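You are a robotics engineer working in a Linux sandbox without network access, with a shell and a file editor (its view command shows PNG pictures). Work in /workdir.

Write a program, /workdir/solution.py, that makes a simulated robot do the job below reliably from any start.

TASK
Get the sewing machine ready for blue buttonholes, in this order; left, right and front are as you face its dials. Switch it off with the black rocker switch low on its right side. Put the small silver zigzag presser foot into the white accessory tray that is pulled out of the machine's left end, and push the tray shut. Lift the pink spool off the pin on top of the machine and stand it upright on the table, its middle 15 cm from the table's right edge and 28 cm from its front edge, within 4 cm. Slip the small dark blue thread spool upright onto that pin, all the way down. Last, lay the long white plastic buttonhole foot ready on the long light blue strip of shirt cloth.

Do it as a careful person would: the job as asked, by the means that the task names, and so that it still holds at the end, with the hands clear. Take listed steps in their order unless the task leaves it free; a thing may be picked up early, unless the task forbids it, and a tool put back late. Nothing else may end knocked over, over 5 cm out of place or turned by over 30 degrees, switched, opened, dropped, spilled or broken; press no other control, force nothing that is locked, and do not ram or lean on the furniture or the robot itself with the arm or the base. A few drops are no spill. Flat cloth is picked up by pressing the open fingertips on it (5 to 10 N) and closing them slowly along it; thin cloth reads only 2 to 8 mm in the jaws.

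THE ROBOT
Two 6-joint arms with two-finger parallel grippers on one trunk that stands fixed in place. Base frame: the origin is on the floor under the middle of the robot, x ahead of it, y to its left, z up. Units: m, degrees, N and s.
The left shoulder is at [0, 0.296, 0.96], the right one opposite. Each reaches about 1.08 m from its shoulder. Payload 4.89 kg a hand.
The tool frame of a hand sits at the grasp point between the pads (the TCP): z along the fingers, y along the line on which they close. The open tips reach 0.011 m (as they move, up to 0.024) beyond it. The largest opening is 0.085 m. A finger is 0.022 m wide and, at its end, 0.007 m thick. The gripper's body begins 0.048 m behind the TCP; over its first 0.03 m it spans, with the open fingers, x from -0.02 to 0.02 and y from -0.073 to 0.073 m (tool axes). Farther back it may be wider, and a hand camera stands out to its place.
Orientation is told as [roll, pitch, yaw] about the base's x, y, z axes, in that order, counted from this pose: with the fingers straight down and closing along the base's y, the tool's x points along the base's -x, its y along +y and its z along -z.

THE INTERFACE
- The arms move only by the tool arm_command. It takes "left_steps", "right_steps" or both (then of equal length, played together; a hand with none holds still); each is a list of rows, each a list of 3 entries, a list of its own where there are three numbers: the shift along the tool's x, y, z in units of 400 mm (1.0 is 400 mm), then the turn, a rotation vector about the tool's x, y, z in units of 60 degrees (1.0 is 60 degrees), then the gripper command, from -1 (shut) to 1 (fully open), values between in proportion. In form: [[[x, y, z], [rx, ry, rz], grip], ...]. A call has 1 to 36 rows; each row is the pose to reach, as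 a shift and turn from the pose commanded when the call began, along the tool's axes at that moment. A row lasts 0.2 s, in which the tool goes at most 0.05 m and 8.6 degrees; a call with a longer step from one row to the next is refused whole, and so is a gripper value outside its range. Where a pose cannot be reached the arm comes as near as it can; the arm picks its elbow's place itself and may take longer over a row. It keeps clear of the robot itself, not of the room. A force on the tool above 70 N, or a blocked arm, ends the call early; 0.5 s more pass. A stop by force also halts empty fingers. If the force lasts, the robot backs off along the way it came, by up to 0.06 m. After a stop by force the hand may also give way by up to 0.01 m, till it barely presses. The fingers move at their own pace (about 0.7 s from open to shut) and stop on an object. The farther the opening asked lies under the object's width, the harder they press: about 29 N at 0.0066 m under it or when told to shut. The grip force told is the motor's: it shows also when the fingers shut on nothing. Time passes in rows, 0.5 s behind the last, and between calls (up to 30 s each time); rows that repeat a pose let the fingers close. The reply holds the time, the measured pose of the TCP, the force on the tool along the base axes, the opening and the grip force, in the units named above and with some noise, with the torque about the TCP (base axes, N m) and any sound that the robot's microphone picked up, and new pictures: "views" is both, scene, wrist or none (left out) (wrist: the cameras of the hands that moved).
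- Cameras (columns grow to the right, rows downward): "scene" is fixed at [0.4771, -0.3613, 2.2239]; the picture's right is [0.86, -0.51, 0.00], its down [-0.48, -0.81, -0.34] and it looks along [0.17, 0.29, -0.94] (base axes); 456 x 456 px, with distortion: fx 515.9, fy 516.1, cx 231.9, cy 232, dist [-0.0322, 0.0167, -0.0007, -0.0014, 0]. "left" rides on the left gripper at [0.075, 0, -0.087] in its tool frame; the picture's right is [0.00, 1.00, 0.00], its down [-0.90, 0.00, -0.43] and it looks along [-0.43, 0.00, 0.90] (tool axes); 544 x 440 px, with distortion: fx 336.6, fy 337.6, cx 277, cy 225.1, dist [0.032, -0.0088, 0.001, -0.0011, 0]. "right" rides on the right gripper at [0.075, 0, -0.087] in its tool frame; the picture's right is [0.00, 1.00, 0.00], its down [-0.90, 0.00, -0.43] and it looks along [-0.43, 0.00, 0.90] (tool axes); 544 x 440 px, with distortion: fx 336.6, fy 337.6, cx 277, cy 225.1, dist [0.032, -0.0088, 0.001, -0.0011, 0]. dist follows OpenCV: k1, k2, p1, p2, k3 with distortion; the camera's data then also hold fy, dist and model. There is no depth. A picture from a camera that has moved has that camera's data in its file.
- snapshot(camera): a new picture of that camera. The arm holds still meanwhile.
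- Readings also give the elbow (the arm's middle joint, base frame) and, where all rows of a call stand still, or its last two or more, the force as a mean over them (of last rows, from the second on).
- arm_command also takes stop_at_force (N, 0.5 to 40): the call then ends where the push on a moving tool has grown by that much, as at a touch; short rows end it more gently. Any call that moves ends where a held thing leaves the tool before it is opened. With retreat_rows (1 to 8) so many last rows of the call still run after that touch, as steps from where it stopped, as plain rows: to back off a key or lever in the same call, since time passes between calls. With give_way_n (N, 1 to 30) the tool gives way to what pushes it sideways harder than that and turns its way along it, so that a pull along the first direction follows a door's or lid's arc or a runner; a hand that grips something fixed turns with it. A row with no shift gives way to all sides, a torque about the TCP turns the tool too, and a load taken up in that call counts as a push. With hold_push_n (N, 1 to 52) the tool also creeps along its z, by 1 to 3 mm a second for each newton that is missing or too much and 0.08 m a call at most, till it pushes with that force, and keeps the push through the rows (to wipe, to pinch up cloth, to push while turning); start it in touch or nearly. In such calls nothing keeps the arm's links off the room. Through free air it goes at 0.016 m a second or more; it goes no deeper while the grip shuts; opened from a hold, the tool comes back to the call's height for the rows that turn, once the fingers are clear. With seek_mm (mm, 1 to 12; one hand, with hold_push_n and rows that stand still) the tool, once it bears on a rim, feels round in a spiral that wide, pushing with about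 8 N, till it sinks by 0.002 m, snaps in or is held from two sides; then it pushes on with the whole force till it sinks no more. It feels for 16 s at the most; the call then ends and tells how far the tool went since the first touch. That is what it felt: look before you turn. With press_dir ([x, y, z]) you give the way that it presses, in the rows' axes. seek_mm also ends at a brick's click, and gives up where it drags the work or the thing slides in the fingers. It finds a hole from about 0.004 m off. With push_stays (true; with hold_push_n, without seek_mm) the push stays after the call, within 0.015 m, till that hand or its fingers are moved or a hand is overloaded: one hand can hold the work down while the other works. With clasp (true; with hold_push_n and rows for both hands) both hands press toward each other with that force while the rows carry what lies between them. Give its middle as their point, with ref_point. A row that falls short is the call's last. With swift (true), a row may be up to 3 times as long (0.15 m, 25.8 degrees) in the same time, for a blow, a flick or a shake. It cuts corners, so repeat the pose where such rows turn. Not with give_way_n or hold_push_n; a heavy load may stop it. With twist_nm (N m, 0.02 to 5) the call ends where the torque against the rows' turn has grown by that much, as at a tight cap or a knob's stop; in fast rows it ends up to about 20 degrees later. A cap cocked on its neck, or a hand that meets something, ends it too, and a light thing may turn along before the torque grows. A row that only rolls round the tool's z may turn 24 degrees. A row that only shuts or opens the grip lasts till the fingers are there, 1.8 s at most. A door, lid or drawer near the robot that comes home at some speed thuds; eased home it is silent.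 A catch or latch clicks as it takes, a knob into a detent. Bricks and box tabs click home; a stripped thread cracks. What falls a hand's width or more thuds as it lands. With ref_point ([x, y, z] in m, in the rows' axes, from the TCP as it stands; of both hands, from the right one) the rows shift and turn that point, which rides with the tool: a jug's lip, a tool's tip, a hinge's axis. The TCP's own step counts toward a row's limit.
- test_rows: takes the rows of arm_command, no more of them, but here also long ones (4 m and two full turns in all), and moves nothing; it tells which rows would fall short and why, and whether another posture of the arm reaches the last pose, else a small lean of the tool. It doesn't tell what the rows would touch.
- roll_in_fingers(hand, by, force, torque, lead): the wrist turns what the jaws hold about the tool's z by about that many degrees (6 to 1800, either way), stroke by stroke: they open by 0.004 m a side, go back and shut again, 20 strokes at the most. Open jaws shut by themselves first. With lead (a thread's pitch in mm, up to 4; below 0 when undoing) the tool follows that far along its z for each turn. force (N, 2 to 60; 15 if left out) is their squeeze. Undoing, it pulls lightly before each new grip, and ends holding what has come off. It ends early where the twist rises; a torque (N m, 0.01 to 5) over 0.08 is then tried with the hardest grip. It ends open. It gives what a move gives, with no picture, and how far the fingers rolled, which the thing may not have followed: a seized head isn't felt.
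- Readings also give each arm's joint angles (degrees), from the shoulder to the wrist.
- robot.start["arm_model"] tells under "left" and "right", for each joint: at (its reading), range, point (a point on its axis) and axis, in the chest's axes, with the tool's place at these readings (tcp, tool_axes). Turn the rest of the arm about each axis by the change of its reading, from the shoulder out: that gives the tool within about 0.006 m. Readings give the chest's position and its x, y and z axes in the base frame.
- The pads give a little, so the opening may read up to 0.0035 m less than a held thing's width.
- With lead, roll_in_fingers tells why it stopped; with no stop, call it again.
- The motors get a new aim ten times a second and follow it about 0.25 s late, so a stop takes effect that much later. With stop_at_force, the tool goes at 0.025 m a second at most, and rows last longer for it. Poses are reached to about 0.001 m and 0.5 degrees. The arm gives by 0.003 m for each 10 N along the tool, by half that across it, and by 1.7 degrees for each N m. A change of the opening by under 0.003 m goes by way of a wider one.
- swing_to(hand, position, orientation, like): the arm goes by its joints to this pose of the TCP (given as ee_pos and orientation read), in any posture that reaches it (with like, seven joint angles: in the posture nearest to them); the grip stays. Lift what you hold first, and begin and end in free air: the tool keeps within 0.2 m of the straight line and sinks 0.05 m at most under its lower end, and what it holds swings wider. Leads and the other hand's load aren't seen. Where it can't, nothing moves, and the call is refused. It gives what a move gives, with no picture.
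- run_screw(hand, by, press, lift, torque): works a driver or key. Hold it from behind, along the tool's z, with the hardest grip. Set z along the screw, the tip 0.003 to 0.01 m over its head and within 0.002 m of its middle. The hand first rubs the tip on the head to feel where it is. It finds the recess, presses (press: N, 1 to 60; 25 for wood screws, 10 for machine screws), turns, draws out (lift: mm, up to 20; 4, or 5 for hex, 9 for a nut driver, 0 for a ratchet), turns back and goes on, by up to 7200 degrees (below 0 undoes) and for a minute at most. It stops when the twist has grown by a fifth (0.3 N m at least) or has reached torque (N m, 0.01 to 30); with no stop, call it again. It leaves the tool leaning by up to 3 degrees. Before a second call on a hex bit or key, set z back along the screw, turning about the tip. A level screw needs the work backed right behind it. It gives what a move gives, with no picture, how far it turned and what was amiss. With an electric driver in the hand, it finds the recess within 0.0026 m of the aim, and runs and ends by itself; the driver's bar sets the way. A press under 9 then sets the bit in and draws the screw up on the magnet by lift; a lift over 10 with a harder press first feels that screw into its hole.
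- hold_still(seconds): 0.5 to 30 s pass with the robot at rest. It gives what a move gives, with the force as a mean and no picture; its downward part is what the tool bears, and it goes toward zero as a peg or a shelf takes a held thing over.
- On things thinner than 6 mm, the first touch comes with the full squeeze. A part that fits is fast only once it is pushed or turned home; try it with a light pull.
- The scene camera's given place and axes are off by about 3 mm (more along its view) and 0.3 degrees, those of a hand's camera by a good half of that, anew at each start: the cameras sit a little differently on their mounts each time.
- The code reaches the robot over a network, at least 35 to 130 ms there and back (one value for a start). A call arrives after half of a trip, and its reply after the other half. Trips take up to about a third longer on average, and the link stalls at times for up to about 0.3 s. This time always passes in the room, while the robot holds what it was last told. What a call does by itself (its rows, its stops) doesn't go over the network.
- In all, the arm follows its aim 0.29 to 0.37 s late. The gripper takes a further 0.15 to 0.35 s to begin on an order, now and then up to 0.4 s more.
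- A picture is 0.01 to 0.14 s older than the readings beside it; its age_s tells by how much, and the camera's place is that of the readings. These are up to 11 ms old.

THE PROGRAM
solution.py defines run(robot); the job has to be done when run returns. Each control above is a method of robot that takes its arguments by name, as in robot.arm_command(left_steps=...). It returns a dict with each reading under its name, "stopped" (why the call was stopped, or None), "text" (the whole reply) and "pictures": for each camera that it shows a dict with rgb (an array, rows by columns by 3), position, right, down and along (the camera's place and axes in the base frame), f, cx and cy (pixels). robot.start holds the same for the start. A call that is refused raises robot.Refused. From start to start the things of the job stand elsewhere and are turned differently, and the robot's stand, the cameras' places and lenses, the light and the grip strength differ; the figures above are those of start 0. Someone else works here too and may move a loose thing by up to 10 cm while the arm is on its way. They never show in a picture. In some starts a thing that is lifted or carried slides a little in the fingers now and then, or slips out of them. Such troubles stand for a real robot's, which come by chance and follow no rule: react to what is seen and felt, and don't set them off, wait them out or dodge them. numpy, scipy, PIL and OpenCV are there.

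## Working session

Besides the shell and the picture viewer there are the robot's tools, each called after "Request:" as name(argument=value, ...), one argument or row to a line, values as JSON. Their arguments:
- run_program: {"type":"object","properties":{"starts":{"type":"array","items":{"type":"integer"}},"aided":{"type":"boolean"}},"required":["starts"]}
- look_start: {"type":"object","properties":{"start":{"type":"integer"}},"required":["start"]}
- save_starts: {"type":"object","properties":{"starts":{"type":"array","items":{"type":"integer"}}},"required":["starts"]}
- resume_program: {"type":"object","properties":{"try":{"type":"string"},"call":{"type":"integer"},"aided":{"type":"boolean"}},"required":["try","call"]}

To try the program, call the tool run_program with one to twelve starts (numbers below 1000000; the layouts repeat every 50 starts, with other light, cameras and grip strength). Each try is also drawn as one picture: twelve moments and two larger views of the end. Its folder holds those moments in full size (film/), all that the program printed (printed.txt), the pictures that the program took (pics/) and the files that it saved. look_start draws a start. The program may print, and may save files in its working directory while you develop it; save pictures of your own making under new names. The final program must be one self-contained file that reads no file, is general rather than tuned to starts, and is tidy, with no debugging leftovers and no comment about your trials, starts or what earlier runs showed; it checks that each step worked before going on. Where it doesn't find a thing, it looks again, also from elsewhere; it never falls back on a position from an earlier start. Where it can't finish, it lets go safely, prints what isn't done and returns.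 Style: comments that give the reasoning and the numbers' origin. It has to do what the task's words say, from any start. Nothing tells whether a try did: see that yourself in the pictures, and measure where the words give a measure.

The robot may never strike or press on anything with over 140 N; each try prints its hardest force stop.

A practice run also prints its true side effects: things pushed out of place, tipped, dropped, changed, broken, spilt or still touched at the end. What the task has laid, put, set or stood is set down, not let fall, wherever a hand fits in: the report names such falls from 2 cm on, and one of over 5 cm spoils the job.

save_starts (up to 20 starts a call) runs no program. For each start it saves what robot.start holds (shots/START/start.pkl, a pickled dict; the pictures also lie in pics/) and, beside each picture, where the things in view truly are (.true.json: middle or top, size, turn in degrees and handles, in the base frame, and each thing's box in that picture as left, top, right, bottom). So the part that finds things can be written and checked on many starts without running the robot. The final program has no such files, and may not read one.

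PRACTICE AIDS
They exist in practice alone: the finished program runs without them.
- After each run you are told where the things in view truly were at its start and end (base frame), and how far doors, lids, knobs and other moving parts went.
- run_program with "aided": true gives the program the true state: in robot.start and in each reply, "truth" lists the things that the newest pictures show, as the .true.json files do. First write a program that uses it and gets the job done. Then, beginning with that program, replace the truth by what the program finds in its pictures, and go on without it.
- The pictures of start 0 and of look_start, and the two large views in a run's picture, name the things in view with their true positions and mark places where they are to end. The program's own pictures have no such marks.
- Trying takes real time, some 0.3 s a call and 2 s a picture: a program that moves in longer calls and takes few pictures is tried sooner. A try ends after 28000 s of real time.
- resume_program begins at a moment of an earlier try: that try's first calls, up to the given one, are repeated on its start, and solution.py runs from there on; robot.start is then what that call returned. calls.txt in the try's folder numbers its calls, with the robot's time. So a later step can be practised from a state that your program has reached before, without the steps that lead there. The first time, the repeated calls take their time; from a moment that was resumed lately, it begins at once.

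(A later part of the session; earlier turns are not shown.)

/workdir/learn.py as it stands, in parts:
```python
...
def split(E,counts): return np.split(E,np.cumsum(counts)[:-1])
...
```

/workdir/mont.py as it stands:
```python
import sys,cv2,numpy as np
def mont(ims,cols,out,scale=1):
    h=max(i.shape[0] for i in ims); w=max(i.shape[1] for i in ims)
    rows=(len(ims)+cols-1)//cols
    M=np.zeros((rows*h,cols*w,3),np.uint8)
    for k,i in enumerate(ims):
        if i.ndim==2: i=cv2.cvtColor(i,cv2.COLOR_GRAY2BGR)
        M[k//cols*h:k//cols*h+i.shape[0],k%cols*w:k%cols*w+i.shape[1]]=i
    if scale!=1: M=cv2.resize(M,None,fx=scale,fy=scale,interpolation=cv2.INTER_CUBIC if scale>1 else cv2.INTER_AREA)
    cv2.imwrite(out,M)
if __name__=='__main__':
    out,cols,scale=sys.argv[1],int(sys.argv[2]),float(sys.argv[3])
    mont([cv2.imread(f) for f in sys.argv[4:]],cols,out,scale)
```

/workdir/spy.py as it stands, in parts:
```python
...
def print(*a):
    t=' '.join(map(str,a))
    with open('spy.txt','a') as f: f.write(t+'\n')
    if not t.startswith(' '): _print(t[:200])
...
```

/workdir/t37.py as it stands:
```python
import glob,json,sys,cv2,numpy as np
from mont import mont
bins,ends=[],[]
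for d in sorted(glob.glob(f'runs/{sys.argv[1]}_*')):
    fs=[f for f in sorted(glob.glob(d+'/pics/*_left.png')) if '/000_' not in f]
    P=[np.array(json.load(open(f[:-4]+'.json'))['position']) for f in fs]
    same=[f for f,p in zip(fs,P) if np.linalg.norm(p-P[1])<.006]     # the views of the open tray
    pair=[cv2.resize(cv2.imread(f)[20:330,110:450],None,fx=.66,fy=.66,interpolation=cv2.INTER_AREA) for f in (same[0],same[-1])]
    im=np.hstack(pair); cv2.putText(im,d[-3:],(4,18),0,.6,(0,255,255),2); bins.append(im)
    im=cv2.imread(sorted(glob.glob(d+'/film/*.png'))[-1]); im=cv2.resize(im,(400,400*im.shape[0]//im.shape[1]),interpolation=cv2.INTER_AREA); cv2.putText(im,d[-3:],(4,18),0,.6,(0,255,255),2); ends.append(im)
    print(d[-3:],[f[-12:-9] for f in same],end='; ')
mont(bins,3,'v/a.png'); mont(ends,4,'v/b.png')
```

Request:
run_program(
  starts=[190,191,192,193,194,195,196,197,198,199,201,203],
)

```text
start 190: the program ran to its end; ended at 376 s after 218 calls; force stops 0; side effects: none; picture: runs/053_start190/film.png
truly, at the start (base frame, m): power switch middle [0.824, -0.099, 0.818], turned to 12.0 degrees (shut -12.0, open 12.0); zigzag presser foot middle [0.698, 0.167, 0.763], turned 50.0 degrees; accessory tray top [0.829, 0.262, 0.782], turned -90.0 degrees; accessory tray middle [0.821, 0.304, 0.812], slid to 0.1 (shut 0.0, open 0.1); thread spool middle [0.87, -0.026, 1.081], turned -59.0 degrees; table right end top [0.685, 0.09, 0.76], turned -90.0 degrees; thread spool middle [0.602, -0.006, 0.787], turned 68.0 degrees; spool pin top [0.87, -0.026, 1.054], turned -90.0 degrees; white buttonhole foot middle [0.639, 0.116, 0.764], turned 80.0 degrees; shirt placket strip middle [0.432, 0.115, 0.761]
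truly, at the end (base frame, m): power switch middle [0.824, -0.099, 0.818], turned to -12.0 degrees (shut -12.0, open 12.0); accessory tray middle [0.821, 0.204, 0.812], slid to 0.0 (shut 0.0, open 0.1); thread spool middle [0.649, 0.047, 0.787], turned -55.0 degrees; table right end top [0.685, 0.09, 0.76], turned -90.0 degrees; thread spool middle [0.87, -0.026, 1.081], turned 2.0 degrees; spool pin top [0.87, -0.026, 1.054], turned -90.0 degrees; white buttonhole foot middle [0.43, 0.107, 0.765], turned -4.0 degrees; shirt placket strip middle [0.432, 0.115, 0.761]
truly, parts that move: power switch turns from -12 (shut) to 12 (open) degrees: 12 at the start, -12 to 12 on the way, -12 at the end; accessory tray slides from 0 (shut) to 100 (open) mm: 100 at the start, -0 to 100 on the way, 0 at the end; winder spindle turns from 0 (shut) to 360 (open) degrees: -0 at the start, -0 to -0 on the way, 0 at the end; bobbin winder slides from 0 (shut) to 10 (open) mm: 0 at the start, 0 to 0 on the way, 0 at the end; stitch dial turns from -100 (shut) to 100 (open) degrees: -60 at the start, -60 to -60 on the way, -60 at the end; thread tension dial turns from -50 (shut) to 50 (open) degrees: -0 at the start, -0 to -0 on the way, -0 at the end; hand wheel turns from 0 (shut) to 360 (open) degrees: 0 at the start, 0 to 0 on the way, 0 at the end; stitch length dial turns from -90 (shut) to 90 (open) degrees: 45 at the start, 45 to 45 on the way, 45 at the end
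Trouble: the fingers missed the buttonhole foot.
Trouble: the fingers missed the buttonhole foot.
All steps are done.

start 191: the program ran to its end; ended at 306 s after 183 calls; force stops 0; side effects: none; picture: runs/053_start191/film.png
truly, at the start (base frame, m): power switch middle [0.774, -0.149, 0.818], turned to 12.0 degrees (shut -12.0, open 12.0); zigzag presser foot middle [0.513, 0.206, 0.763], turned -141.0 degrees; accessory tray top [0.779, 0.212, 0.782], turned -90.0 degrees; accessory tray middle [0.771, 0.254, 0.812], slid to 0.1 (shut 0.0, open 0.1); thread spool middle [0.82, -0.076, 1.081], turned -59.0 degrees; table right end top [0.635, 0.04, 0.76], turned -90.0 degrees; thread spool middle [0.533, -0.023, 0.787], turned -137.0 degrees; spool pin top [0.82, -0.076, 1.054], turned -90.0 degrees; white buttonhole foot middle [0.559, 0.126, 0.764], turned -71.0 degrees; shirt placket strip middle [0.382, 0.065, 0.761]
truly, at the end (base frame, m): accessory tray middle [0.771, 0.154, 0.812], slid to 0.0 (shut 0.0, open 0.1); thread spool middle [0.595, 0.021, 0.787], turned -60.0 degrees; table right end top [0.635, 0.04, 0.76], turned -90.0 degrees; thread spool middle [0.819, -0.076, 1.081], turned 152.0 degrees; spool pin top [0.82, -0.076, 1.054], turned -90.0 degrees; white buttonhole foot middle [0.38, 0.057, 0.765], turned -4.0 degrees; shirt placket strip middle [0.383, 0.065, 0.761]
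truly, parts that move: power switch turns from -12 (shut) to 12 (open) degrees: 12 at the start, -12 to 12 on the way, -12 at the end; accessory tray slides from 0 (shut) to 100 (open) mm: 100 at the start, -0 to 100 on the way, 0 at the end; reverse key slides from 0 (shut) to 3 (open) mm: -0 at the start, -0 to -0 on the way, -0 at the end; thread tension dial turns from -50 (shut) to 50 (open) degrees: -0 at the start, -0 to -0 on the way, 0 at the end; winder spindle turns from 0 (shut) to 360 (open) degrees: -0 at the start, -0 to -0 on the way, -0 at the end; bobbin winder slides from 0 (shut) to 10 (open) mm: 0 at the start, 0 to 0 on the way, 0 at the end; stitch dial turns from -100 (shut) to 100 (open) degrees: -60 at the start, -60 to -60 on the way, -60 at the end; hand wheel turns from 0 (shut) to 360 (open) degrees: 0 at the start, 0 to 0 on the way, 0 at the end
All steps are done.

start 192: the program ran to its end; ended at 530 s after 290 calls; force stops 0; side effects: none; picture: runs/053_start192/film.png
truly, at the start (base frame, m): power switch middle [0.824, -0.149, 0.818], turned to 12.0 degrees (shut -12.0, open 12.0); zigzag presser foot middle [0.74, 0.124, 0.763], turned 130.0 degrees; accessory tray top [0.829, 0.212, 0.782], turned -90.0 degrees; accessory tray middle [0.821, 0.254, 0.812], slid to 0.1 (shut 0.0, open 0.1); thread spool middle [0.87, -0.076, 1.081], turned -59.0 degrees; table right end top [0.685, 0.04, 0.76], turned -90.0 degrees; thread spool middle [0.565, -0.049, 0.787], turned -112.0 degrees; spool pin top [0.87, -0.076, 1.054], turned -90.0 degrees; white buttonhole foot middle [0.611, 0.082, 0.764], turned 76.0 degrees; shirt placket strip middle [0.432, 0.065, 0.761]
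truly, at the end (base frame, m): accessory tray middle [0.821, 0.154, 0.812], slid to 0.0 (shut 0.0, open 0.1); thread spool middle [0.635, 0.0, 0.787], turned -64.0 degrees; table right end top [0.685, 0.04, 0.76], turned -90.0 degrees; thread spool middle [0.87, -0.076, 1.081], turned 177.0 degrees; spool pin top [0.87, -0.076, 1.054], turned -90.0 degrees; white buttonhole foot middle [0.429, 0.054, 0.765], turned -4.0 degrees; shirt placket strip middle [0.432, 0.065, 0.761]
truly, parts that move: power switch turns from -12 (shut) to 12 (open) degrees: 12 at the start, -12 to 12 on the way, -12 at the end; accessory tray slides from 0 (shut) to 100 (open) mm: 100 at the start, -0 to 100 on the way, 0 at the end; winder spindle turns from 0 (shut) to 360 (open) degrees: -0 at the start, -0 to -0 on the way, -0 at the end; bobbin winder slides from 0 (shut) to 10 (open) mm: 0 at the start, 0 to 0 on the way, 0 at the end; stitch dial turns from -100 (shut) to 100 (open) degrees: -60 at the start, -60 to -60 on the way, -60 at the end; thread tension dial turns from -50 (shut) to 50 (open) degrees: -0 at the start, -0 to -0 on the way, 0 at the end; hand wheel turns from 0 (shut) to 360 (open) degrees: 0 at the start, 0 to 0 on the way, 0 at the end; stitch length dial turns from -90 (shut) to 90 (open) degrees: 45 at the start, 45 to 45 on the way, 45 at the end
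Trouble: the buttonhole foot slipped out of the fingers.
Trouble: the buttonhole foot slipped out of the fingers.
All steps are done.

start 193: the program ran to its end; ended at 359 s after 206 calls; force stops 0; side effects: none; picture: runs/053_start193/film.png
truly, at the start (base frame, m): power switch middle [0.874, -0.149, 0.818], turned to 12.0 degrees (shut -12.0, open 12.0); zigzag presser foot middle [0.571, 0.116, 0.763], turned -16.0 degrees; accessory tray top [0.879, 0.212, 0.782], turned -90.0 degrees; accessory tray middle [0.871, 0.254, 0.812], slid to 0.1 (shut 0.0, open 0.1); thread spool middle [0.92, -0.076, 1.081], turned -59.0 degrees; table right end top [0.735, 0.04, 0.76], turned -90.0 degrees; thread spool middle [0.635, -0.059, 0.787], turned -100.0 degrees; spool pin top [0.92, -0.076, 1.054], turned -90.0 degrees; white buttonhole foot middle [0.726, 0.088, 0.764], turned -14.0 degrees; shirt placket strip middle [0.482, 0.065, 0.761]
truly, at the end (base frame, m): power switch middle [0.874, -0.149, 0.818], turned to -12.0 degrees (shut -12.0, open 12.0); accessory tray middle [0.871, 0.154, 0.812], slid to 0.0 (shut 0.0, open 0.1); thread spool middle [0.684, -0.002, 0.787], turned -50.0 degrees; table right end top [0.735, 0.04, 0.76], turned -90.0 degrees; thread spool middle [0.919, -0.076, 1.081], turned -156.0 degrees; white buttonhole foot middle [0.482, 0.055, 0.765], turned -4.0 degrees; shirt placket strip middle [0.482, 0.065, 0.761]
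truly, parts that move: power switch turns from -12 (shut) to 12 (open) degrees: 12 at the start, -12 to 12 on the way, -12 at the end; accessory tray slides from 0 (shut) to 100 (open) mm: 100 at the start, -0 to 100 on the way, 0 at the end; winder spindle turns from 0 (shut) to 360 (open) degrees: -0 at the start, -0 to -0 on the way, 0 at the end; bobbin winder slides from 0 (shut) to 10 (open) mm: 0 at the start, 0 to 0 on the way, 0 at the end; stitch dial turns from -100 (shut) to 100 (open) degrees: -60 at the start, -60 to -60 on the way, -60 at the end; thread tension dial turns from -50 (shut) to 50 (open) degrees: -0 at the start, -0 to -0 on the way, -0 at the end; hand wheel turns from 0 (shut) to 360 (open) degrees: 0 at the start, 0 to 0 on the way, 0 at the end; stitch length dial turns from -90 (shut) to 90 (open) degrees: 45 at the start, 45 to 45 on the way, 45 at the end
Trouble: the zigzag foot slipped out of the fingers.
All steps are done.

start 194: the program ran to its end; ended at 304 s after 176 calls; force stops 0; side effects: none; picture: runs/053_start194/film.png
truly, at the start (base frame, m): power switch middle [0.824, -0.049, 0.818], turned to 12.0 degrees (shut -12.0, open 12.0); zigzag presser foot middle [0.537, 0.233, 0.763], turned -80.0 degrees; accessory tray top [0.829, 0.312, 0.782], turned -90.0 degrees; accessory tray middle [0.821, 0.354, 0.812], slid to 0.1 (shut 0.0, open 0.1); thread spool middle [0.87, 0.024, 1.081], turned -59.0 degrees; table right end top [0.685, 0.14, 0.76], turned -90.0 degrees; thread spool middle [0.582, 0.076, 0.787], turned 86.0 degrees; spool pin top [0.87, 0.024, 1.054], turned -90.0 degrees; white buttonhole foot middle [0.616, 0.189, 0.764], turned 146.0 degrees; shirt placket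 strip middle [0.432, 0.165, 0.761]
truly, at the end (base frame, m): power switch middle [0.824, -0.049, 0.818], turned to -12.0 degrees (shut -12.0, open 12.0); accessory tray middle [0.821, 0.254, 0.812], slid to 0.0 (shut 0.0, open 0.1); thread spool middle [0.655, 0.113, 0.787], turned -44.0 degrees; table right end top [0.685, 0.14, 0.76], turned -90.0 degrees; thread spool middle [0.869, 0.025, 1.081], turned 11.0 degrees; spool pin top [0.87, 0.024, 1.054], turned -90.0 degrees; white buttonhole foot middle [0.436, 0.173, 0.765], turned 176.0 degrees; shirt placket strip middle [0.432, 0.165, 0.761]
truly, parts that move: power switch turns from -12 (shut) to 12 (open) degrees: 12 at the start, -12 to 12 on the way, -12 at the end; accessory tray slides from 0 (shut) to 100 (open) mm: 100 at the start, -0 to 100 on the way, 0 at the end; thread tension dial turns from -50 (shut) to 50 (open) degrees: -0 at the start, -0 to -0 on the way, 0 at the end; winder spindle turns from 0 (shut) to 360 (open) degrees: -0 at the start, -0 to -0 on the way, -0 at the end; bobbin winder slides from 0 (shut) to 10 (open) mm: 0 at the start, 0 to 0 on the way, 0 at the end; stitch dial turns from -100 (shut) to 100 (open) degrees: -60 at the start, -60 to -60 on the way, -60 at the end; hand wheel turns from 0 (shut) to 360 (open) degrees: 0 at the start, 0 to 0 on the way, 0 at the end; stitch length dial turns from -90 (shut) to 90 (open) degrees: 45 at the start, 45 to 45 on the way, 45 at the end
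All steps are done.

start 195: the program ran to its end; ended at 317 s after 191 calls; force stops 0; side effects: none; picture: runs/053_start195/film.png
truly, at the start (base frame, m): power switch middle [0.774, -0.049, 0.818], turned to 12.0 degrees (shut -12.0, open 12.0); zigzag presser foot middle [0.483, 0.316, 0.763], turned -169.0 degrees; accessory tray top [0.779, 0.312, 0.782], turned -90.0 degrees; accessory tray middle [0.771, 0.354, 0.812], slid to 0.1 (shut 0.0, open 0.1); thread spool middle [0.82, 0.024, 1.081], turned -59.0 degrees; table right end top [0.635, 0.14, 0.76], turned -90.0 degrees; thread spool middle [0.51, 0.076, 0.787], turned -160.0 degrees; spool pin top [0.82, 0.024, 1.054], turned -90.0 degrees; white buttonhole foot middle [0.552, 0.192, 0.764], turned 103.0 degrees; shirt placket strip middle [0.382, 0.165, 0.761]; stitch dial middle [0.731, 0.004, 1.0], turned to -60.0 degrees (shut -100.0, open 100.0); winder spindle middle [0.776, -0.006, 1.06], turned to -0.0 degrees (shut 0.0, open 360.0); thread tension dial middle [0.734, 0.163, 1.008], turned to -0.0 degrees (shut -50.0, open 50.0); bobbin winder middle [0.776, 0.001, 1.056], slid to 0.0 (shut 0.0, open 0.01)
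truly, at the end (base frame, m): power switch middle [0.774, -0.049, 0.818], turned to -12.0 degrees (shut -12.0, open 12.0); accessory tray middle [0.771, 0.254, 0.812], slid to 0.0 (shut 0.0, open 0.1); thread spool middle [0.593, 0.099, 0.787], turned -57.0 degrees; table right end top [0.635, 0.14, 0.76], turned -90.0 degrees; thread spool middle [0.821, 0.025, 1.081], turned 127.0 degrees; spool pin top [0.82, 0.024, 1.054], turned -90.0 degrees; white buttonhole foot middle [0.385, 0.173, 0.765], turned 176.0 degrees; shirt placket strip middle [0.382, 0.165, 0.761]
truly, parts that move: power switch turns from -12 (shut) to 12 (open) degrees: 12 at the start, -12 to 12 on the way, -12 at the end; accessory tray slides from 0 (shut) to 100 (open) mm: 100 at the start, -0 to 100 on the way, 0 at the end; stitch dial turns from -100 (shut) to 100 (open) degrees: -60 at the start, -60 to -60 on the way, -60 at the end; winder spindle turns from 0 (shut) to 360 (open) degrees: -0 at the start, -0 to -0 on the way, -0 at the end; thread tension dial turns from -50 (shut) to 50 (open) degrees: -0 at the start, -0 to -0 on the way, -0 at the end; bobbin winder slides from 0 (shut) to 10 (open) mm: 0 at the start, 0 to 0 on the way, 0 at the end; reverse key slides from 0 (shut) to 3 (open) mm: -0 at the start, -0 to -0 on the way, -0 at the end; start and stop key slides from 0 (shut) to 3 (open) mm: -0 at the start, -0 to -0 on the way, -0 at the end
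Trouble: the zigzag foot slipped out of the fingers.
All steps are done.

start 196: the program ran to its end; ended at 306 s after 174 calls; force stops 0; side effects: none; picture: runs/053_start196/film.png
truly, at the start (base frame, m): power switch middle [0.774, -0.049, 0.818], turned to 12.0 degrees (shut -12.0, open 12.0); zigzag presser foot middle [0.524, 0.325, 0.763], turned 147.0 degrees; accessory tray top [0.779, 0.312, 0.782], turned -90.0 degrees; accessory tray middle [0.771, 0.354, 0.812], slid to 0.1 (shut 0.0, open 0.1); thread spool middle [0.82, 0.024, 1.081], turned -59.0 degrees; table right end top [0.635, 0.14, 0.76], turned -90.0 degrees; thread spool middle [0.474, 0.042, 0.787], turned -110.0 degrees; spool pin top [0.82, 0.024, 1.054], turned -90.0 degrees; white buttonhole foot middle [0.569, 0.238, 0.764], turned 82.0 degrees; shirt placket strip middle [0.382, 0.165, 0.761]
truly, at the end (base frame, m): power switch middle [0.774, -0.049, 0.818], turned to -12.0 degrees (shut -12.0, open 12.0); accessory tray middle [0.771, 0.254, 0.812], slid to 0.0 (shut 0.0, open 0.1); thread spool middle [0.585, 0.101, 0.787], turned -59.0 degrees; table right end top [0.635, 0.14, 0.76], turned -90.0 degrees; thread spool middle [0.819, 0.025, 1.081], turned -180.0 degrees; spool pin top [0.82, 0.024, 1.054], turned -90.0 degrees; white buttonhole foot middle [0.381, 0.157, 0.765], turned -4.0 degrees; shirt placket strip middle [0.382, 0.165, 0.761]; thread tension dial middle [0.734, 0.163, 1.008], turned to 0.0 degrees (shut -50.0, open 50.0)
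truly, parts that move: power switch turns from -12 (shut) to 12 (open) degrees: 12 at the start, -12 to 12 on the way, -12 at the end; accessory tray slides from 0 (shut) to 100 (open) mm: 100 at the start, -0 to 100 on the way, 0 at the end; thread tension dial turns from -50 (shut) to 50 (open) degrees: -0 at the start, -0 to -0 on the way, 0 at the end; reverse key slides from 0 (shut) to 3 (open) mm: -0 at the start, -0 to -0 on the way, -0 at the end; start and stop key slides from 0 (shut) to 3 (open) mm: -0 at the start, -0 to -0 on the way, -0 at the end; winder spindle turns from 0 (shut) to 360 (open) degrees: -0 at the start, -0 to -0 on the way, 0 at the end; bobbin winder slides from 0 (shut) to 10 (open) mm: 0 at the start, 0 to 0 on the way, 0 at the end; stitch dial turns from -100 (shut) to 100 (open) degrees: -60 at the start, -60 to -60 on the way, -60 at the end
All steps are done.

start 197: the program ran to its end; ended at 341 s after 198 calls; force stops 0; side effects: none; picture: runs/053_start197/film.png
truly, at the start (base frame, m): zigzag presser foot middle [0.424, 0.187, 0.763], turned -117.0 degrees; accessory tray top [0.729, 0.162, 0.782], turned -90.0 degrees; accessory tray middle [0.721, 0.204, 0.812], slid to 0.1 (shut 0.0, open 0.1); thread spool middle [0.77, -0.126, 1.081], turned -59.0 degrees; table right end top [0.585, -0.01, 0.76], turned -90.0 degrees; thread spool middle [0.44, -0.063, 0.787], turned 96.0 degrees; spool pin top [0.77, -0.126, 1.054], turned -90.0 degrees; white buttonhole foot middle [0.534, 0.117, 0.764], turned 104.0 degrees; shirt placket strip middle [0.332, 0.015, 0.761]; stitch dial middle [0.681, -0.146, 1.0], turned to -60.0 degrees (shut -100.0, open 100.0); winder spindle middle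 [0.726, -0.156, 1.06], turned to -0.0 degrees (shut 0.0, open 360.0); bobbin winder middle [0.726, -0.149, 1.056], slid to 0.0 (shut 0.0, open 0.01); thread tension dial middle [0.684, 0.013, 1.008], turned to -0.0 degrees (shut -50.0, open 50.0)
truly, at the end (base frame, m): power switch middle [0.724, -0.199, 0.818], turned to -12.0 degrees (shut -12.0, open 12.0); accessory tray middle [0.721, 0.104, 0.812], slid to 0.0 (shut 0.0, open 0.1); thread spool middle [0.535, -0.043, 0.787], turned -60.0 degrees; table right end top [0.585, -0.01, 0.76], turned -90.0 degrees; thread spool middle [0.77, -0.126, 1.081], turned 26.0 degrees; spool pin top [0.77, -0.126, 1.054], turned -90.0 degrees; white buttonhole foot middle [0.331, 0.008, 0.765], turned -3.0 degrees; shirt placket strip middle [0.332, 0.015, 0.761]; winder spindle middle [0.726, -0.156, 1.06], turned to 0.0 degrees (shut 0.0, open 360.0); stitch dial middle [0.681, -0.146, 1.0], turned to -60.0 degrees (shut -100.0, open 100.0); bobbin winder middle [0.726, -0.149, 1.056], slid to 0.0 (shut 0.0, open 0.01); hand wheel middle [0.747, -0.209, 0.998], turned to -0.0 degrees (shut 0.0, open 360.0)
truly, parts that move: accessory tray slides from 0 (shut) to 100 (open) mm: 100 at the start, -0 to 100 on the way, 0 at the end; stitch dial turns from -100 (shut) to 100 (open) degrees: -60 at the start, -60 to -60 on the way, -60 at the end; winder spindle turns from 0 (shut) to 360 (open) degrees: -0 at the start, -0 to -0 on the way, 0 at the end; bobbin winder slides from 0 (shut) to 10 (open) mm: 0 at the start, 0 to 0 on the way, 0 at the end; thread tension dial turns from -50 (shut) to 50 (open) degrees: -0 at the start, -0 to -0 on the way, -0 at the end; reverse key slides from 0 (shut) to 3 (open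) mm: -0 at the start, -0 to -0 on the way, -0 at the end; hand wheel turns from 0 (shut) to 360 (open) degrees: 0 at the start, 0 to 0 on the way, -0 at the end; stitch length dial turns from -90 (shut) to 90 (open) degrees: 45 at the start, 45 to 45 on the way, 45 at the end
All steps are done.

start 198: the program ran to its end; ended at 322 s after 183 calls; force stops 0; side effects: none; picture: runs/053_start198/film.png
truly, at the start (base frame, m): power switch middle [0.774, -0.149, 0.818], turned to 12.0 degrees (shut -12.0, open 12.0); zigzag presser foot middle [0.513, 0.23, 0.763], turned -146.0 degrees; accessory tray top [0.779, 0.212, 0.782], turned -90.0 degrees; accessory tray middle [0.771, 0.254, 0.812], slid to 0.1 (shut 0.0, open 0.1); thread spool middle [0.82, -0.076, 1.081], turned -59.0 degrees; table right end top [0.635, 0.04, 0.76], turned -90.0 degrees; thread spool middle [0.477, -0.005, 0.787], turned 137.0 degrees; spool pin top [0.82, -0.076, 1.054], turned -90.0 degrees; white buttonhole foot middle [0.579, 0.146, 0.764], turned -151.0 degrees; shirt placket strip middle [0.382, 0.065, 0.761]; thread tension dial middle [0.734, 0.063, 1.008], turned to -0.0 degrees (shut -50.0, open 50.0); reverse key middle [0.737, 0.125, 0.972], slid to -0.0 (shut 0.0, open 0.003); start and stop key middle [0.737, 0.125, 0.946], slid to -0.0 (shut 0.0, open 0.003)
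truly, at the end (base frame, m): accessory tray middle [0.771, 0.154, 0.812], slid to 0.0 (shut 0.0, open 0.1); thread spool middle [0.584, 0.002, 0.787], turned -60.0 degrees; table right end top [0.635, 0.04, 0.76], turned -90.0 degrees; thread spool middle [0.82, -0.076, 1.081], turned 56.0 degrees; spool pin top [0.82, -0.076, 1.054], turned -90.0 degrees; white buttonhole foot middle [0.385, 0.073, 0.765], turned 176.0 degrees; shirt placket strip middle [0.382, 0.065, 0.761]
truly, parts that move: power switch turns from -12 (shut) to 12 (open) degrees: 12 at the start, -12 to 12 on the way, -12 at the end; accessory tray slides from 0 (shut) to 100 (open) mm: 100 at the start, -0 to 100 on the way, 0 at the end; thread tension dial turns from -50 (shut) to 50 (open) degrees: -0 at the start, -0 to -0 on the way, -0 at the end; reverse key slides from 0 (shut) to 3 (open) mm: -0 at the start, -0 to -0 on the way, -0 at the end; start and stop key slides from 0 (shut) to 3 (open) mm: -0 at the start, -0 to -0 on the way, -0 at the end; winder spindle turns from 0 (shut) to 360 (open) degrees: -0 at the start, -0 to -0 on the way, 0 at the end; bobbin winder slides from 0 (shut) to 10 (open) mm: 0 at the start, 0 to 0 on the way, 0 at the end; stitch dial turns from -100 (shut) to 100 (open) degrees: -60 at the start, -60 to -60 on the way, -60 at the end
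All steps are done.

start 199: the program ran to its end; ended at 291 s after 174 calls; force stops 0; side effects: none; picture: runs/053_start199/film.png
truly, at the start (base frame, m): power switch middle [0.724, -0.099, 0.818], turned to 12.0 degrees (shut -12.0, open 12.0); zigzag presser foot middle [0.42, 0.238, 0.763], turned 141.0 degrees; accessory tray top [0.729, 0.262, 0.782], turned -90.0 degrees; accessory tray middle [0.721, 0.304, 0.812], slid to 0.1 (shut 0.0, open 0.1); thread spool middle [0.77, -0.026, 1.081], turned -59.0 degrees; table right end top [0.585, 0.09, 0.76], turned -90.0 degrees; thread spool middle [0.462, 0.046, 0.787], turned -139.0 degrees; spool pin top [0.77, -0.026, 1.054], turned -90.0 degrees; white buttonhole foot middle [0.533, 0.168, 0.764], turned -5.0 degrees; shirt placket strip middle [0.332, 0.115, 0.761]; thread tension dial middle [0.684, 0.113, 1.008], turned to -0.0 degrees (shut -50.0, open 50.0); reverse key middle [0.687, 0.175, 0.972], slid to -0.0 (shut 0.0, open 0.003); start and stop key middle [0.687, 0.175, 0.946], slid to -0.0 (shut 0.0, open 0.003); winder spindle middle [0.726, -0.056, 1.06], turned to -0.0 degrees (shut 0.0, open 360.0); bobbin winder middle [0.726, -0.049, 1.056], slid to 0.0 (shut 0.0, open 0.01); stitch dial middle [0.681, -0.046, 1.0], turned to -60.0 degrees (shut -100.0, open 100.0)
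truly, at the end (base frame, m): power switch middle [0.724, -0.099, 0.818], turned to -12.0 degrees (shut -12.0, open 12.0); accessory tray middle [0.721, 0.204, 0.812], slid to 0.0 (shut 0.0, open 0.1); thread spool middle [0.547, 0.043, 0.787], turned -66.0 degrees; table right end top [0.585, 0.09, 0.76], turned -90.0 degrees; thread spool middle [0.77, -0.027, 1.081], turned 171.0 degrees; white buttonhole foot middle [0.331, 0.105, 0.765], turned -3.0 degrees; shirt placket strip middle [0.332, 0.115, 0.761]; thread tension dial middle [0.684, 0.113, 1.008], turned to -0.0 degrees (shut -50.0, open 50.0)
truly, parts that move: power switch turns from -12 (shut) to 12 (open) degrees: 12 at the start, -12 to 12 on the way, -12 at the end; accessory tray slides from 0 (shut) to 100 (open) mm: 100 at the start, -0 to 100 on the way, 0 at the end; thread tension dial turns from -50 (shut) to 50 (open) degrees: -0 at the start, -0 to -0 on the way, -0 at the end; reverse key slides from 0 (shut) to 3 (open) mm: -0 at the start, -0 to -0 on the way, -0 at the end; start and stop key slides from 0 (shut) to 3 (open) mm: -0 at the start, -0 to -0 on the way, -0 at the end; winder spindle turns from 0 (shut) to 360 (open) degrees: -0 at the start, -0 to -0 on the way, -0 at the end; bobbin winder slides from 0 (shut) to 10 (open) mm: 0 at the start, 0 to 0 on the way, 0 at the end; stitch dial turns from -100 (shut) to 100 (open) degrees: -60 at the start, -60 to -60 on the way, -60 at the end
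All steps are done.

start 201: the program ran to its end; ended at 305 s after 173 calls; force stops 0; side effects: none; picture: runs/053_start201/film.png
truly, at the start (base frame, m): power switch middle [0.824, -0.099, 0.818], turned to 12.0 degrees (shut -12.0, open 12.0); zigzag presser foot middle [0.532, 0.269, 0.763], turned 59.0 degrees; accessory tray top [0.829, 0.262, 0.782], turned -90.0 degrees; accessory tray middle [0.821, 0.304, 0.812], slid to 0.1 (shut 0.0, open 0.1); thread spool middle [0.87, -0.026, 1.081], turned -59.0 degrees; table right end top [0.685, 0.09, 0.76], turned -90.0 degrees; thread spool middle [0.632, -0.003, 0.787], turned -144.0 degrees; spool pin top [0.87, -0.026, 1.054], turned -90.0 degrees; white buttonhole foot middle [0.62, 0.245, 0.764], turned 133.0 degrees; shirt placket strip middle [0.432, 0.115, 0.761]
truly, at the end (base frame, m): power switch middle [0.824, -0.099, 0.818], turned to -12.0 degrees (shut -12.0, open 12.0); accessory tray middle [0.821, 0.204, 0.812], slid to 0.0 (shut 0.0, open 0.1); thread spool middle [0.634, 0.073, 0.787], turned -15.0 degrees; table right end top [0.685, 0.09, 0.76], turned -90.0 degrees; thread spool middle [0.869, -0.025, 1.081], turned 151.0 degrees; spool pin top [0.87, -0.026, 1.054], turned -90.0 degrees; white buttonhole foot middle [0.436, 0.122, 0.765], turned 176.0 degrees; shirt placket strip middle [0.432, 0.115, 0.761]
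truly, parts that move: power switch turns from -12 (shut) to 12 (open) degrees: 12 at the start, -12 to 12 on the way, -12 at the end; accessory tray slides from 0 (shut) to 100 (open) mm: 100 at the start, -0 to 100 on the way, 0 at the end; winder spindle turns from 0 (shut) to 360 (open) degrees: -0 at the start, -0 to -0 on the way, -0 at the end; bobbin winder slides from 0 (shut) to 10 (open) mm: 0 at the start, 0 to 0 on the way, 0 at the end; stitch dial turns from -100 (shut) to 100 (open) degrees: -60 at the start, -60 to -60 on the way, -60 at the end; thread tension dial turns from -50 (shut) to 50 (open) degrees: -0 at the start, -0 to -0 on the way, -0 at the end; hand wheel turns from 0 (shut) to 360 (open) degrees: 0 at the start, 0 to 0 on the way, -0 at the end; stitch length dial turns from -90 (shut) to 90 (open) degrees: 45 at the start, 45 to 45 on the way, 45 at the end
All steps are done.

start 203: the program ran to its end; ended at 322 s after 180 calls; force stops 0; side effects: none; picture: runs/053_start203/film.png
truly, at the start (base frame, m): power switch middle [0.874, 0.051, 0.818], turned to 12.0 degrees (shut -12.0, open 12.0); zigzag presser foot middle [0.611, 0.359, 0.763], turned 163.0 degrees; accessory tray middle [0.871, 0.454, 0.812], slid to 0.1 (shut 0.0, open 0.1); thread spool middle [0.92, 0.124, 1.081], turned -59.0 degrees; table right end top [0.735, 0.24, 0.76], turned -90.0 degrees; thread spool middle [0.602, 0.184, 0.787], turned 48.0 degrees; spool pin top [0.92, 0.124, 1.054], turned -90.0 degrees; white buttonhole foot middle [0.692, 0.305, 0.764], turned 14.0 degrees; shirt placket strip middle [0.482, 0.265, 0.761]
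truly, at the end (base frame, m): power switch middle [0.874, 0.051, 0.818], turned to -12.0 degrees (shut -12.0, open 12.0); accessory tray middle [0.871, 0.354, 0.812], slid to 0.0 (shut 0.0, open 0.1); thread spool middle [0.692, 0.19, 0.787], turned -39.0 degrees; table right end top [0.735, 0.24, 0.76], turned -90.0 degrees; thread spool middle [0.918, 0.124, 1.081], turned -23.0 degrees; spool pin top [0.92, 0.124, 1.054], turned -90.0 degrees; white buttonhole foot middle [0.48, 0.256, 0.765], turned -4.0 degrees; shirt placket strip middle [0.482, 0.265, 0.761]
truly, parts that move: power switch turns from -12 (shut) to 12 (open) degrees: 12 at the start, -12 to 12 on the way, -12 at the end; accessory tray slides from 0 (shut) to 100 (open) mm: 100 at the start, -0 to 100 on the way, 0 at the end; winder spindle turns from 0 (shut) to 360 (open) degrees: -0 at the start, -0 to -0 on the way, -0 at the end; bobbin winder slides from 0 (shut) to 10 (open) mm: 0 at the start, 0 to 0 on the way, 0 at the end; stitch dial turns from -100 (shut) to 100 (open) degrees: -60 at the start, -60 to -60 on the way, -60 at the end; thread tension dial turns from -50 (shut) to 50 (open) degrees: -0 at the start, -0 to -0 on the way, -0 at the end; hand wheel turns from 0 (shut) to 360 (open) degrees: 0 at the start, 0 to 0 on the way, 0 at the end; stitch length dial turns from -90 (shut) to 90 (open) degrees: 45 at the start, 45 to 45 on the way, 45 at the end
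All steps are done.
```

```bash
cd /workdir; md5sum solution.py final_1425.py; ls runs | tail -13; python3 t37.py 053; echo; python3 - <<'E'
import numpy as np
# pin (x,y), pink end (x,y) from the report
R={190:((.87,-.026),(.649,.047)),191:((.82,-.076),(.595,.021)),192:((.87,-.076),(.635,0)),193:((.92,-.076),(.684,-.002)),194:((.87,.024),(.655,.113)),195:((.82,.024),(.593,.099)),196:((.82,.024),(.585,.101)),197:((.77,-.126),(.535,-.043)),198:((.82,-.076),(.584,.002)),199:((.77,-.026),(.547,.043)),201:((.87,-.026),(.634,.073)),203:((.92,.124),(.692,.19))}
print({k:round(1000*np.linalg.norm(np.array(b)-a-np.array([-.235,.076]))) for k,(a,b) in R.items()})
E
```

```text
9cfee8eec485be01d824153d9a1e663a  solution.py
9cfee8eec485be01d824153d9a1e663a  final_1425.py
052_start259
053_start190
053_start191
053_start192
053_start193
053_start194
053_start195
053_start196
053_start197
053_start198
053_start199
053_start201
053_start203
190 ['041', '075']; 191 ['041', '082']; 192 ['046', '155']; 193 ['044', '069', '104']; 194 ['042', '077']; 195 ['041', '064', '097']; 196 ['043', '078']; 197 ['058', '099']; 198 ['041', '085']; 199 ['042', '076']; 201 ['042', '074']; 203 ['042', '079']; 
{190: 14, 191: 23, 192: 0, 193: 2, 194: 24, 195: 8, 196: 1, 197: 7, 198: 2, 199: 14, 201: 23, 203: 12}
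```

View /workdir/v/a.png

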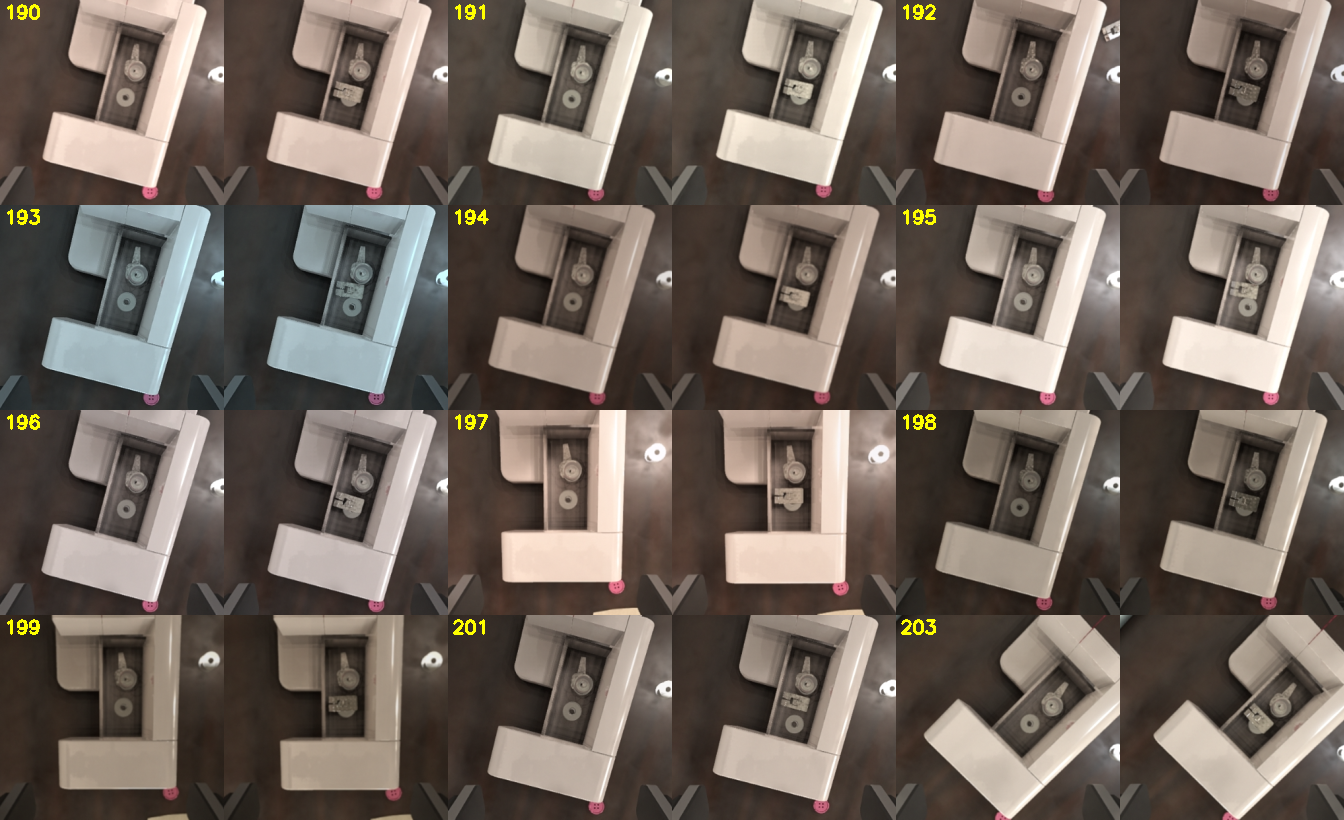

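View /workdir/v/b.png

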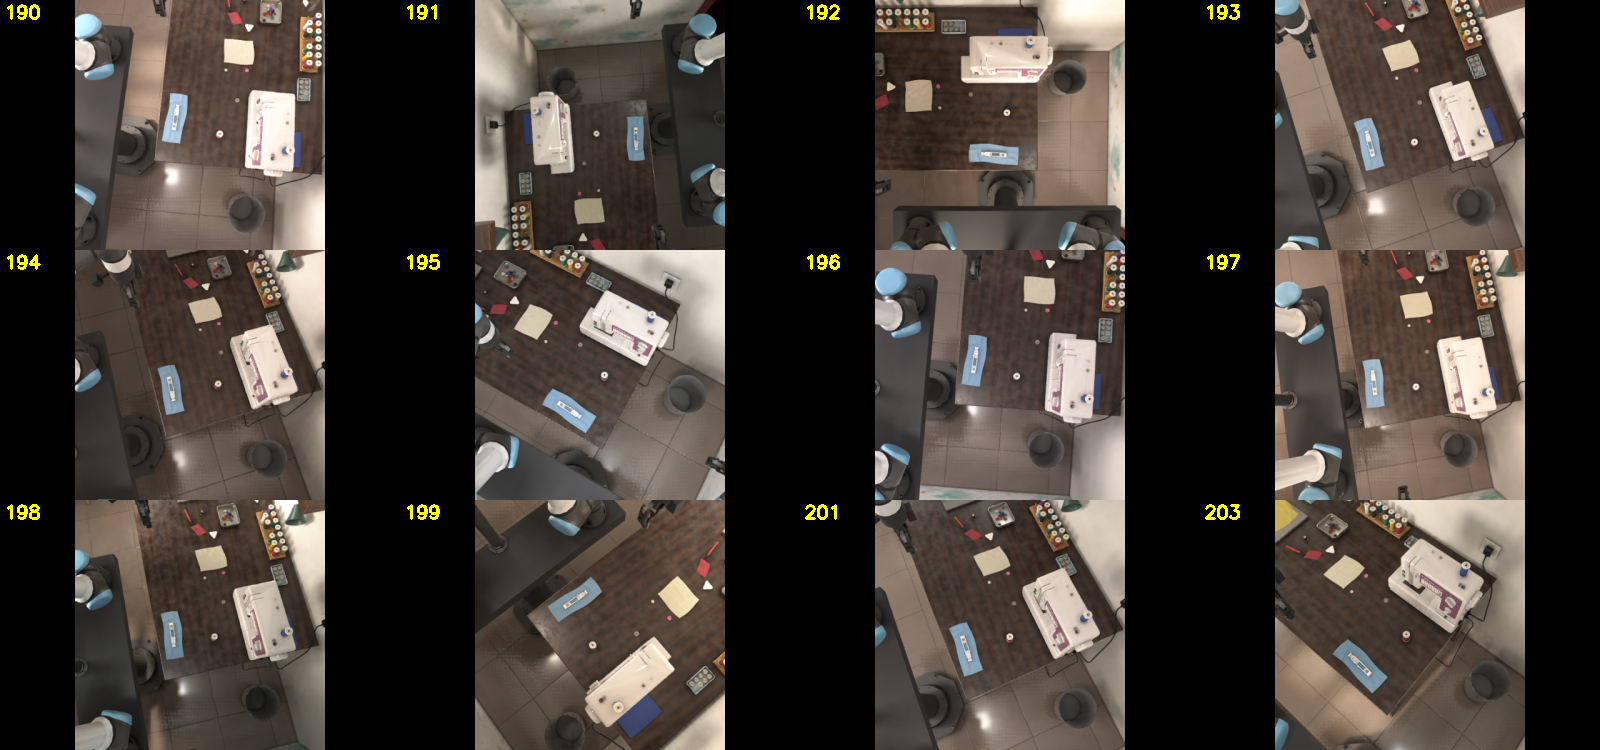

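```bash
cd /workdir; python3 - <<'E'
import cv2,glob
from mont import mont
ims=[]
for f in sorted(glob.glob('runs/053_start192/pics/*left.png')):
    k=int(f[-12:-9])
    if 46<k<155:
        im=cv2.imread(f); cv2.putText(im,f'{k}',(4,22),0,.8,(0,255,255),2); ims.append(cv2.resize(im,None,fx=.6,fy=.6,interpolation=cv2.INTER_AREA))
mont(ims,5,'v/a.png'); print(len(ims))
ims=[]
fs=sorted(glob.glob('runs/053_start190/pics/*t.png')); print([f[-13:-4] for f in fs])
for f in fs[-15:]:
    im=cv2.imread(f); cv2.putText(im,f.split('/')[-1][:-4],(4,22),0,.8,(0,255,255),2); ims.append(cv2.resize(im,None,fx=.6,fy=.6,interpolation=cv2.INTER_AREA))
mont(ims,5,'v/b.png')
E
```

```text
10
['/000_left', '000_right', '/003_left', '007_right', '013_right', '016_right', '021_right', '026_right', '035_right', '/041_left', '/045_left', '/050_left', '/075_left', '/090_left', '097_right', '102_right', '114_right', '121_right', '125_right', '127_right', '131_right', '134_right', '139_right', '150_right', '164_right', '/169_left', '/173_left', '/176_left', '/189_left', '/192_left', '/196_left', '/199_left', '/204_left', '/216_left', '/219_left', '/223_left', '/240_left', '/243_left', '250_right']
```

View /workdir/v/a.png

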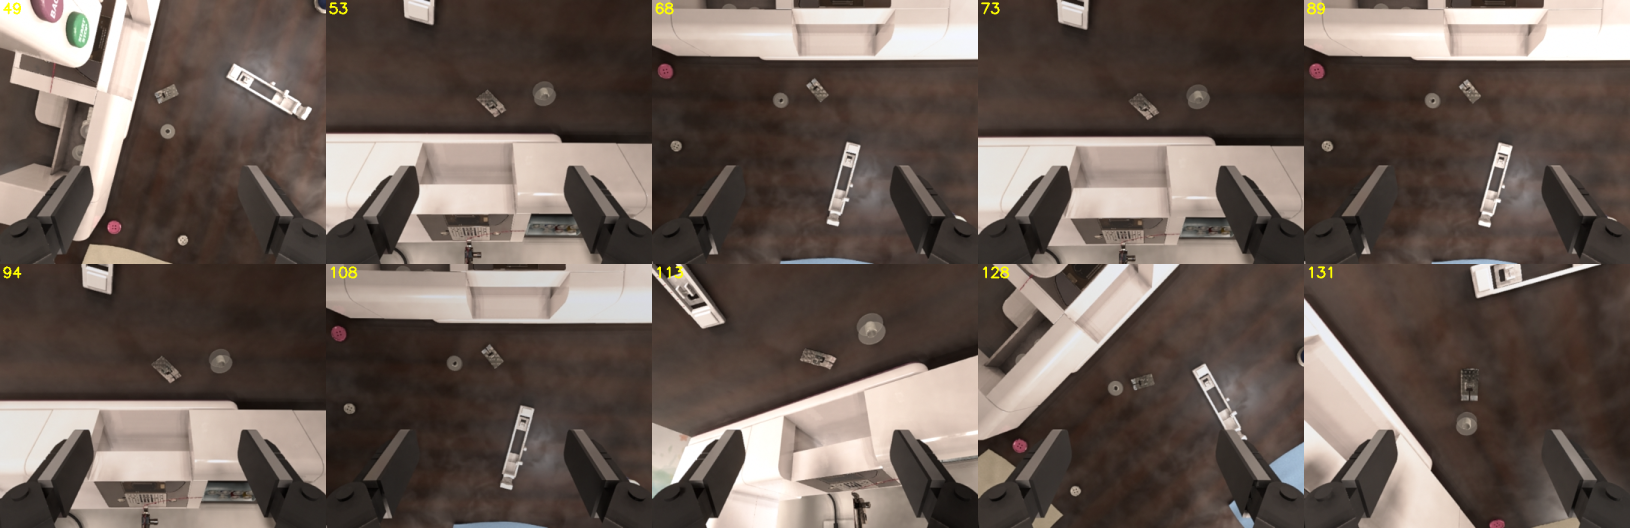

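View /workdir/v/b.png

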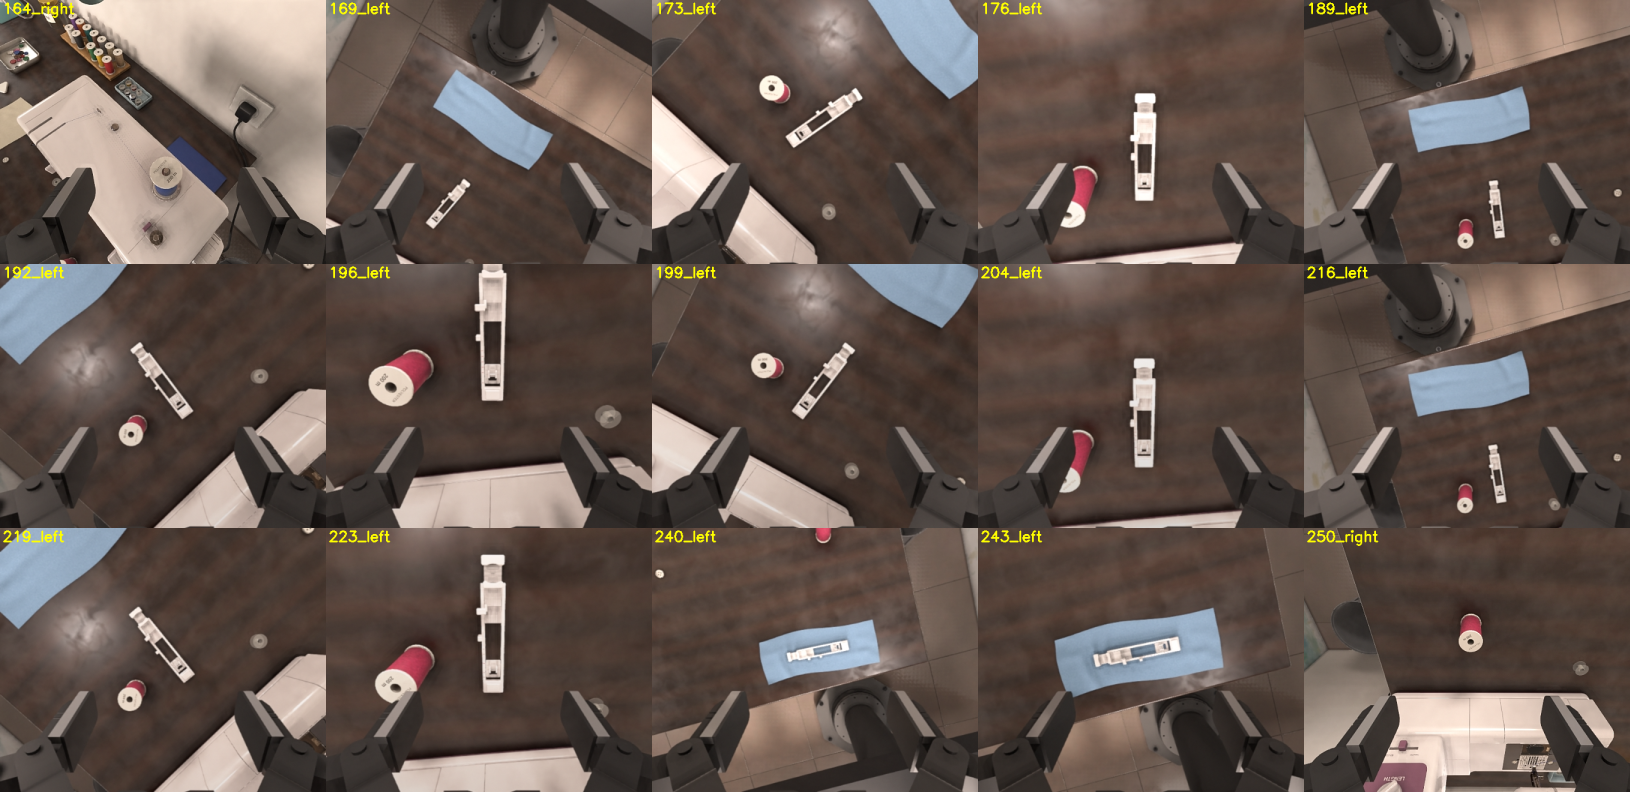

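Request:
save_starts(
  starts=[190,192],
)

```text
shots/190: start.pkl, pics/000_scene.true.json, pics/000_right.true.json, pics/000_left.true.json
shots/192: start.pkl, pics/000_scene.true.json, pics/000_right.true.json, pics/000_left.true.json
```

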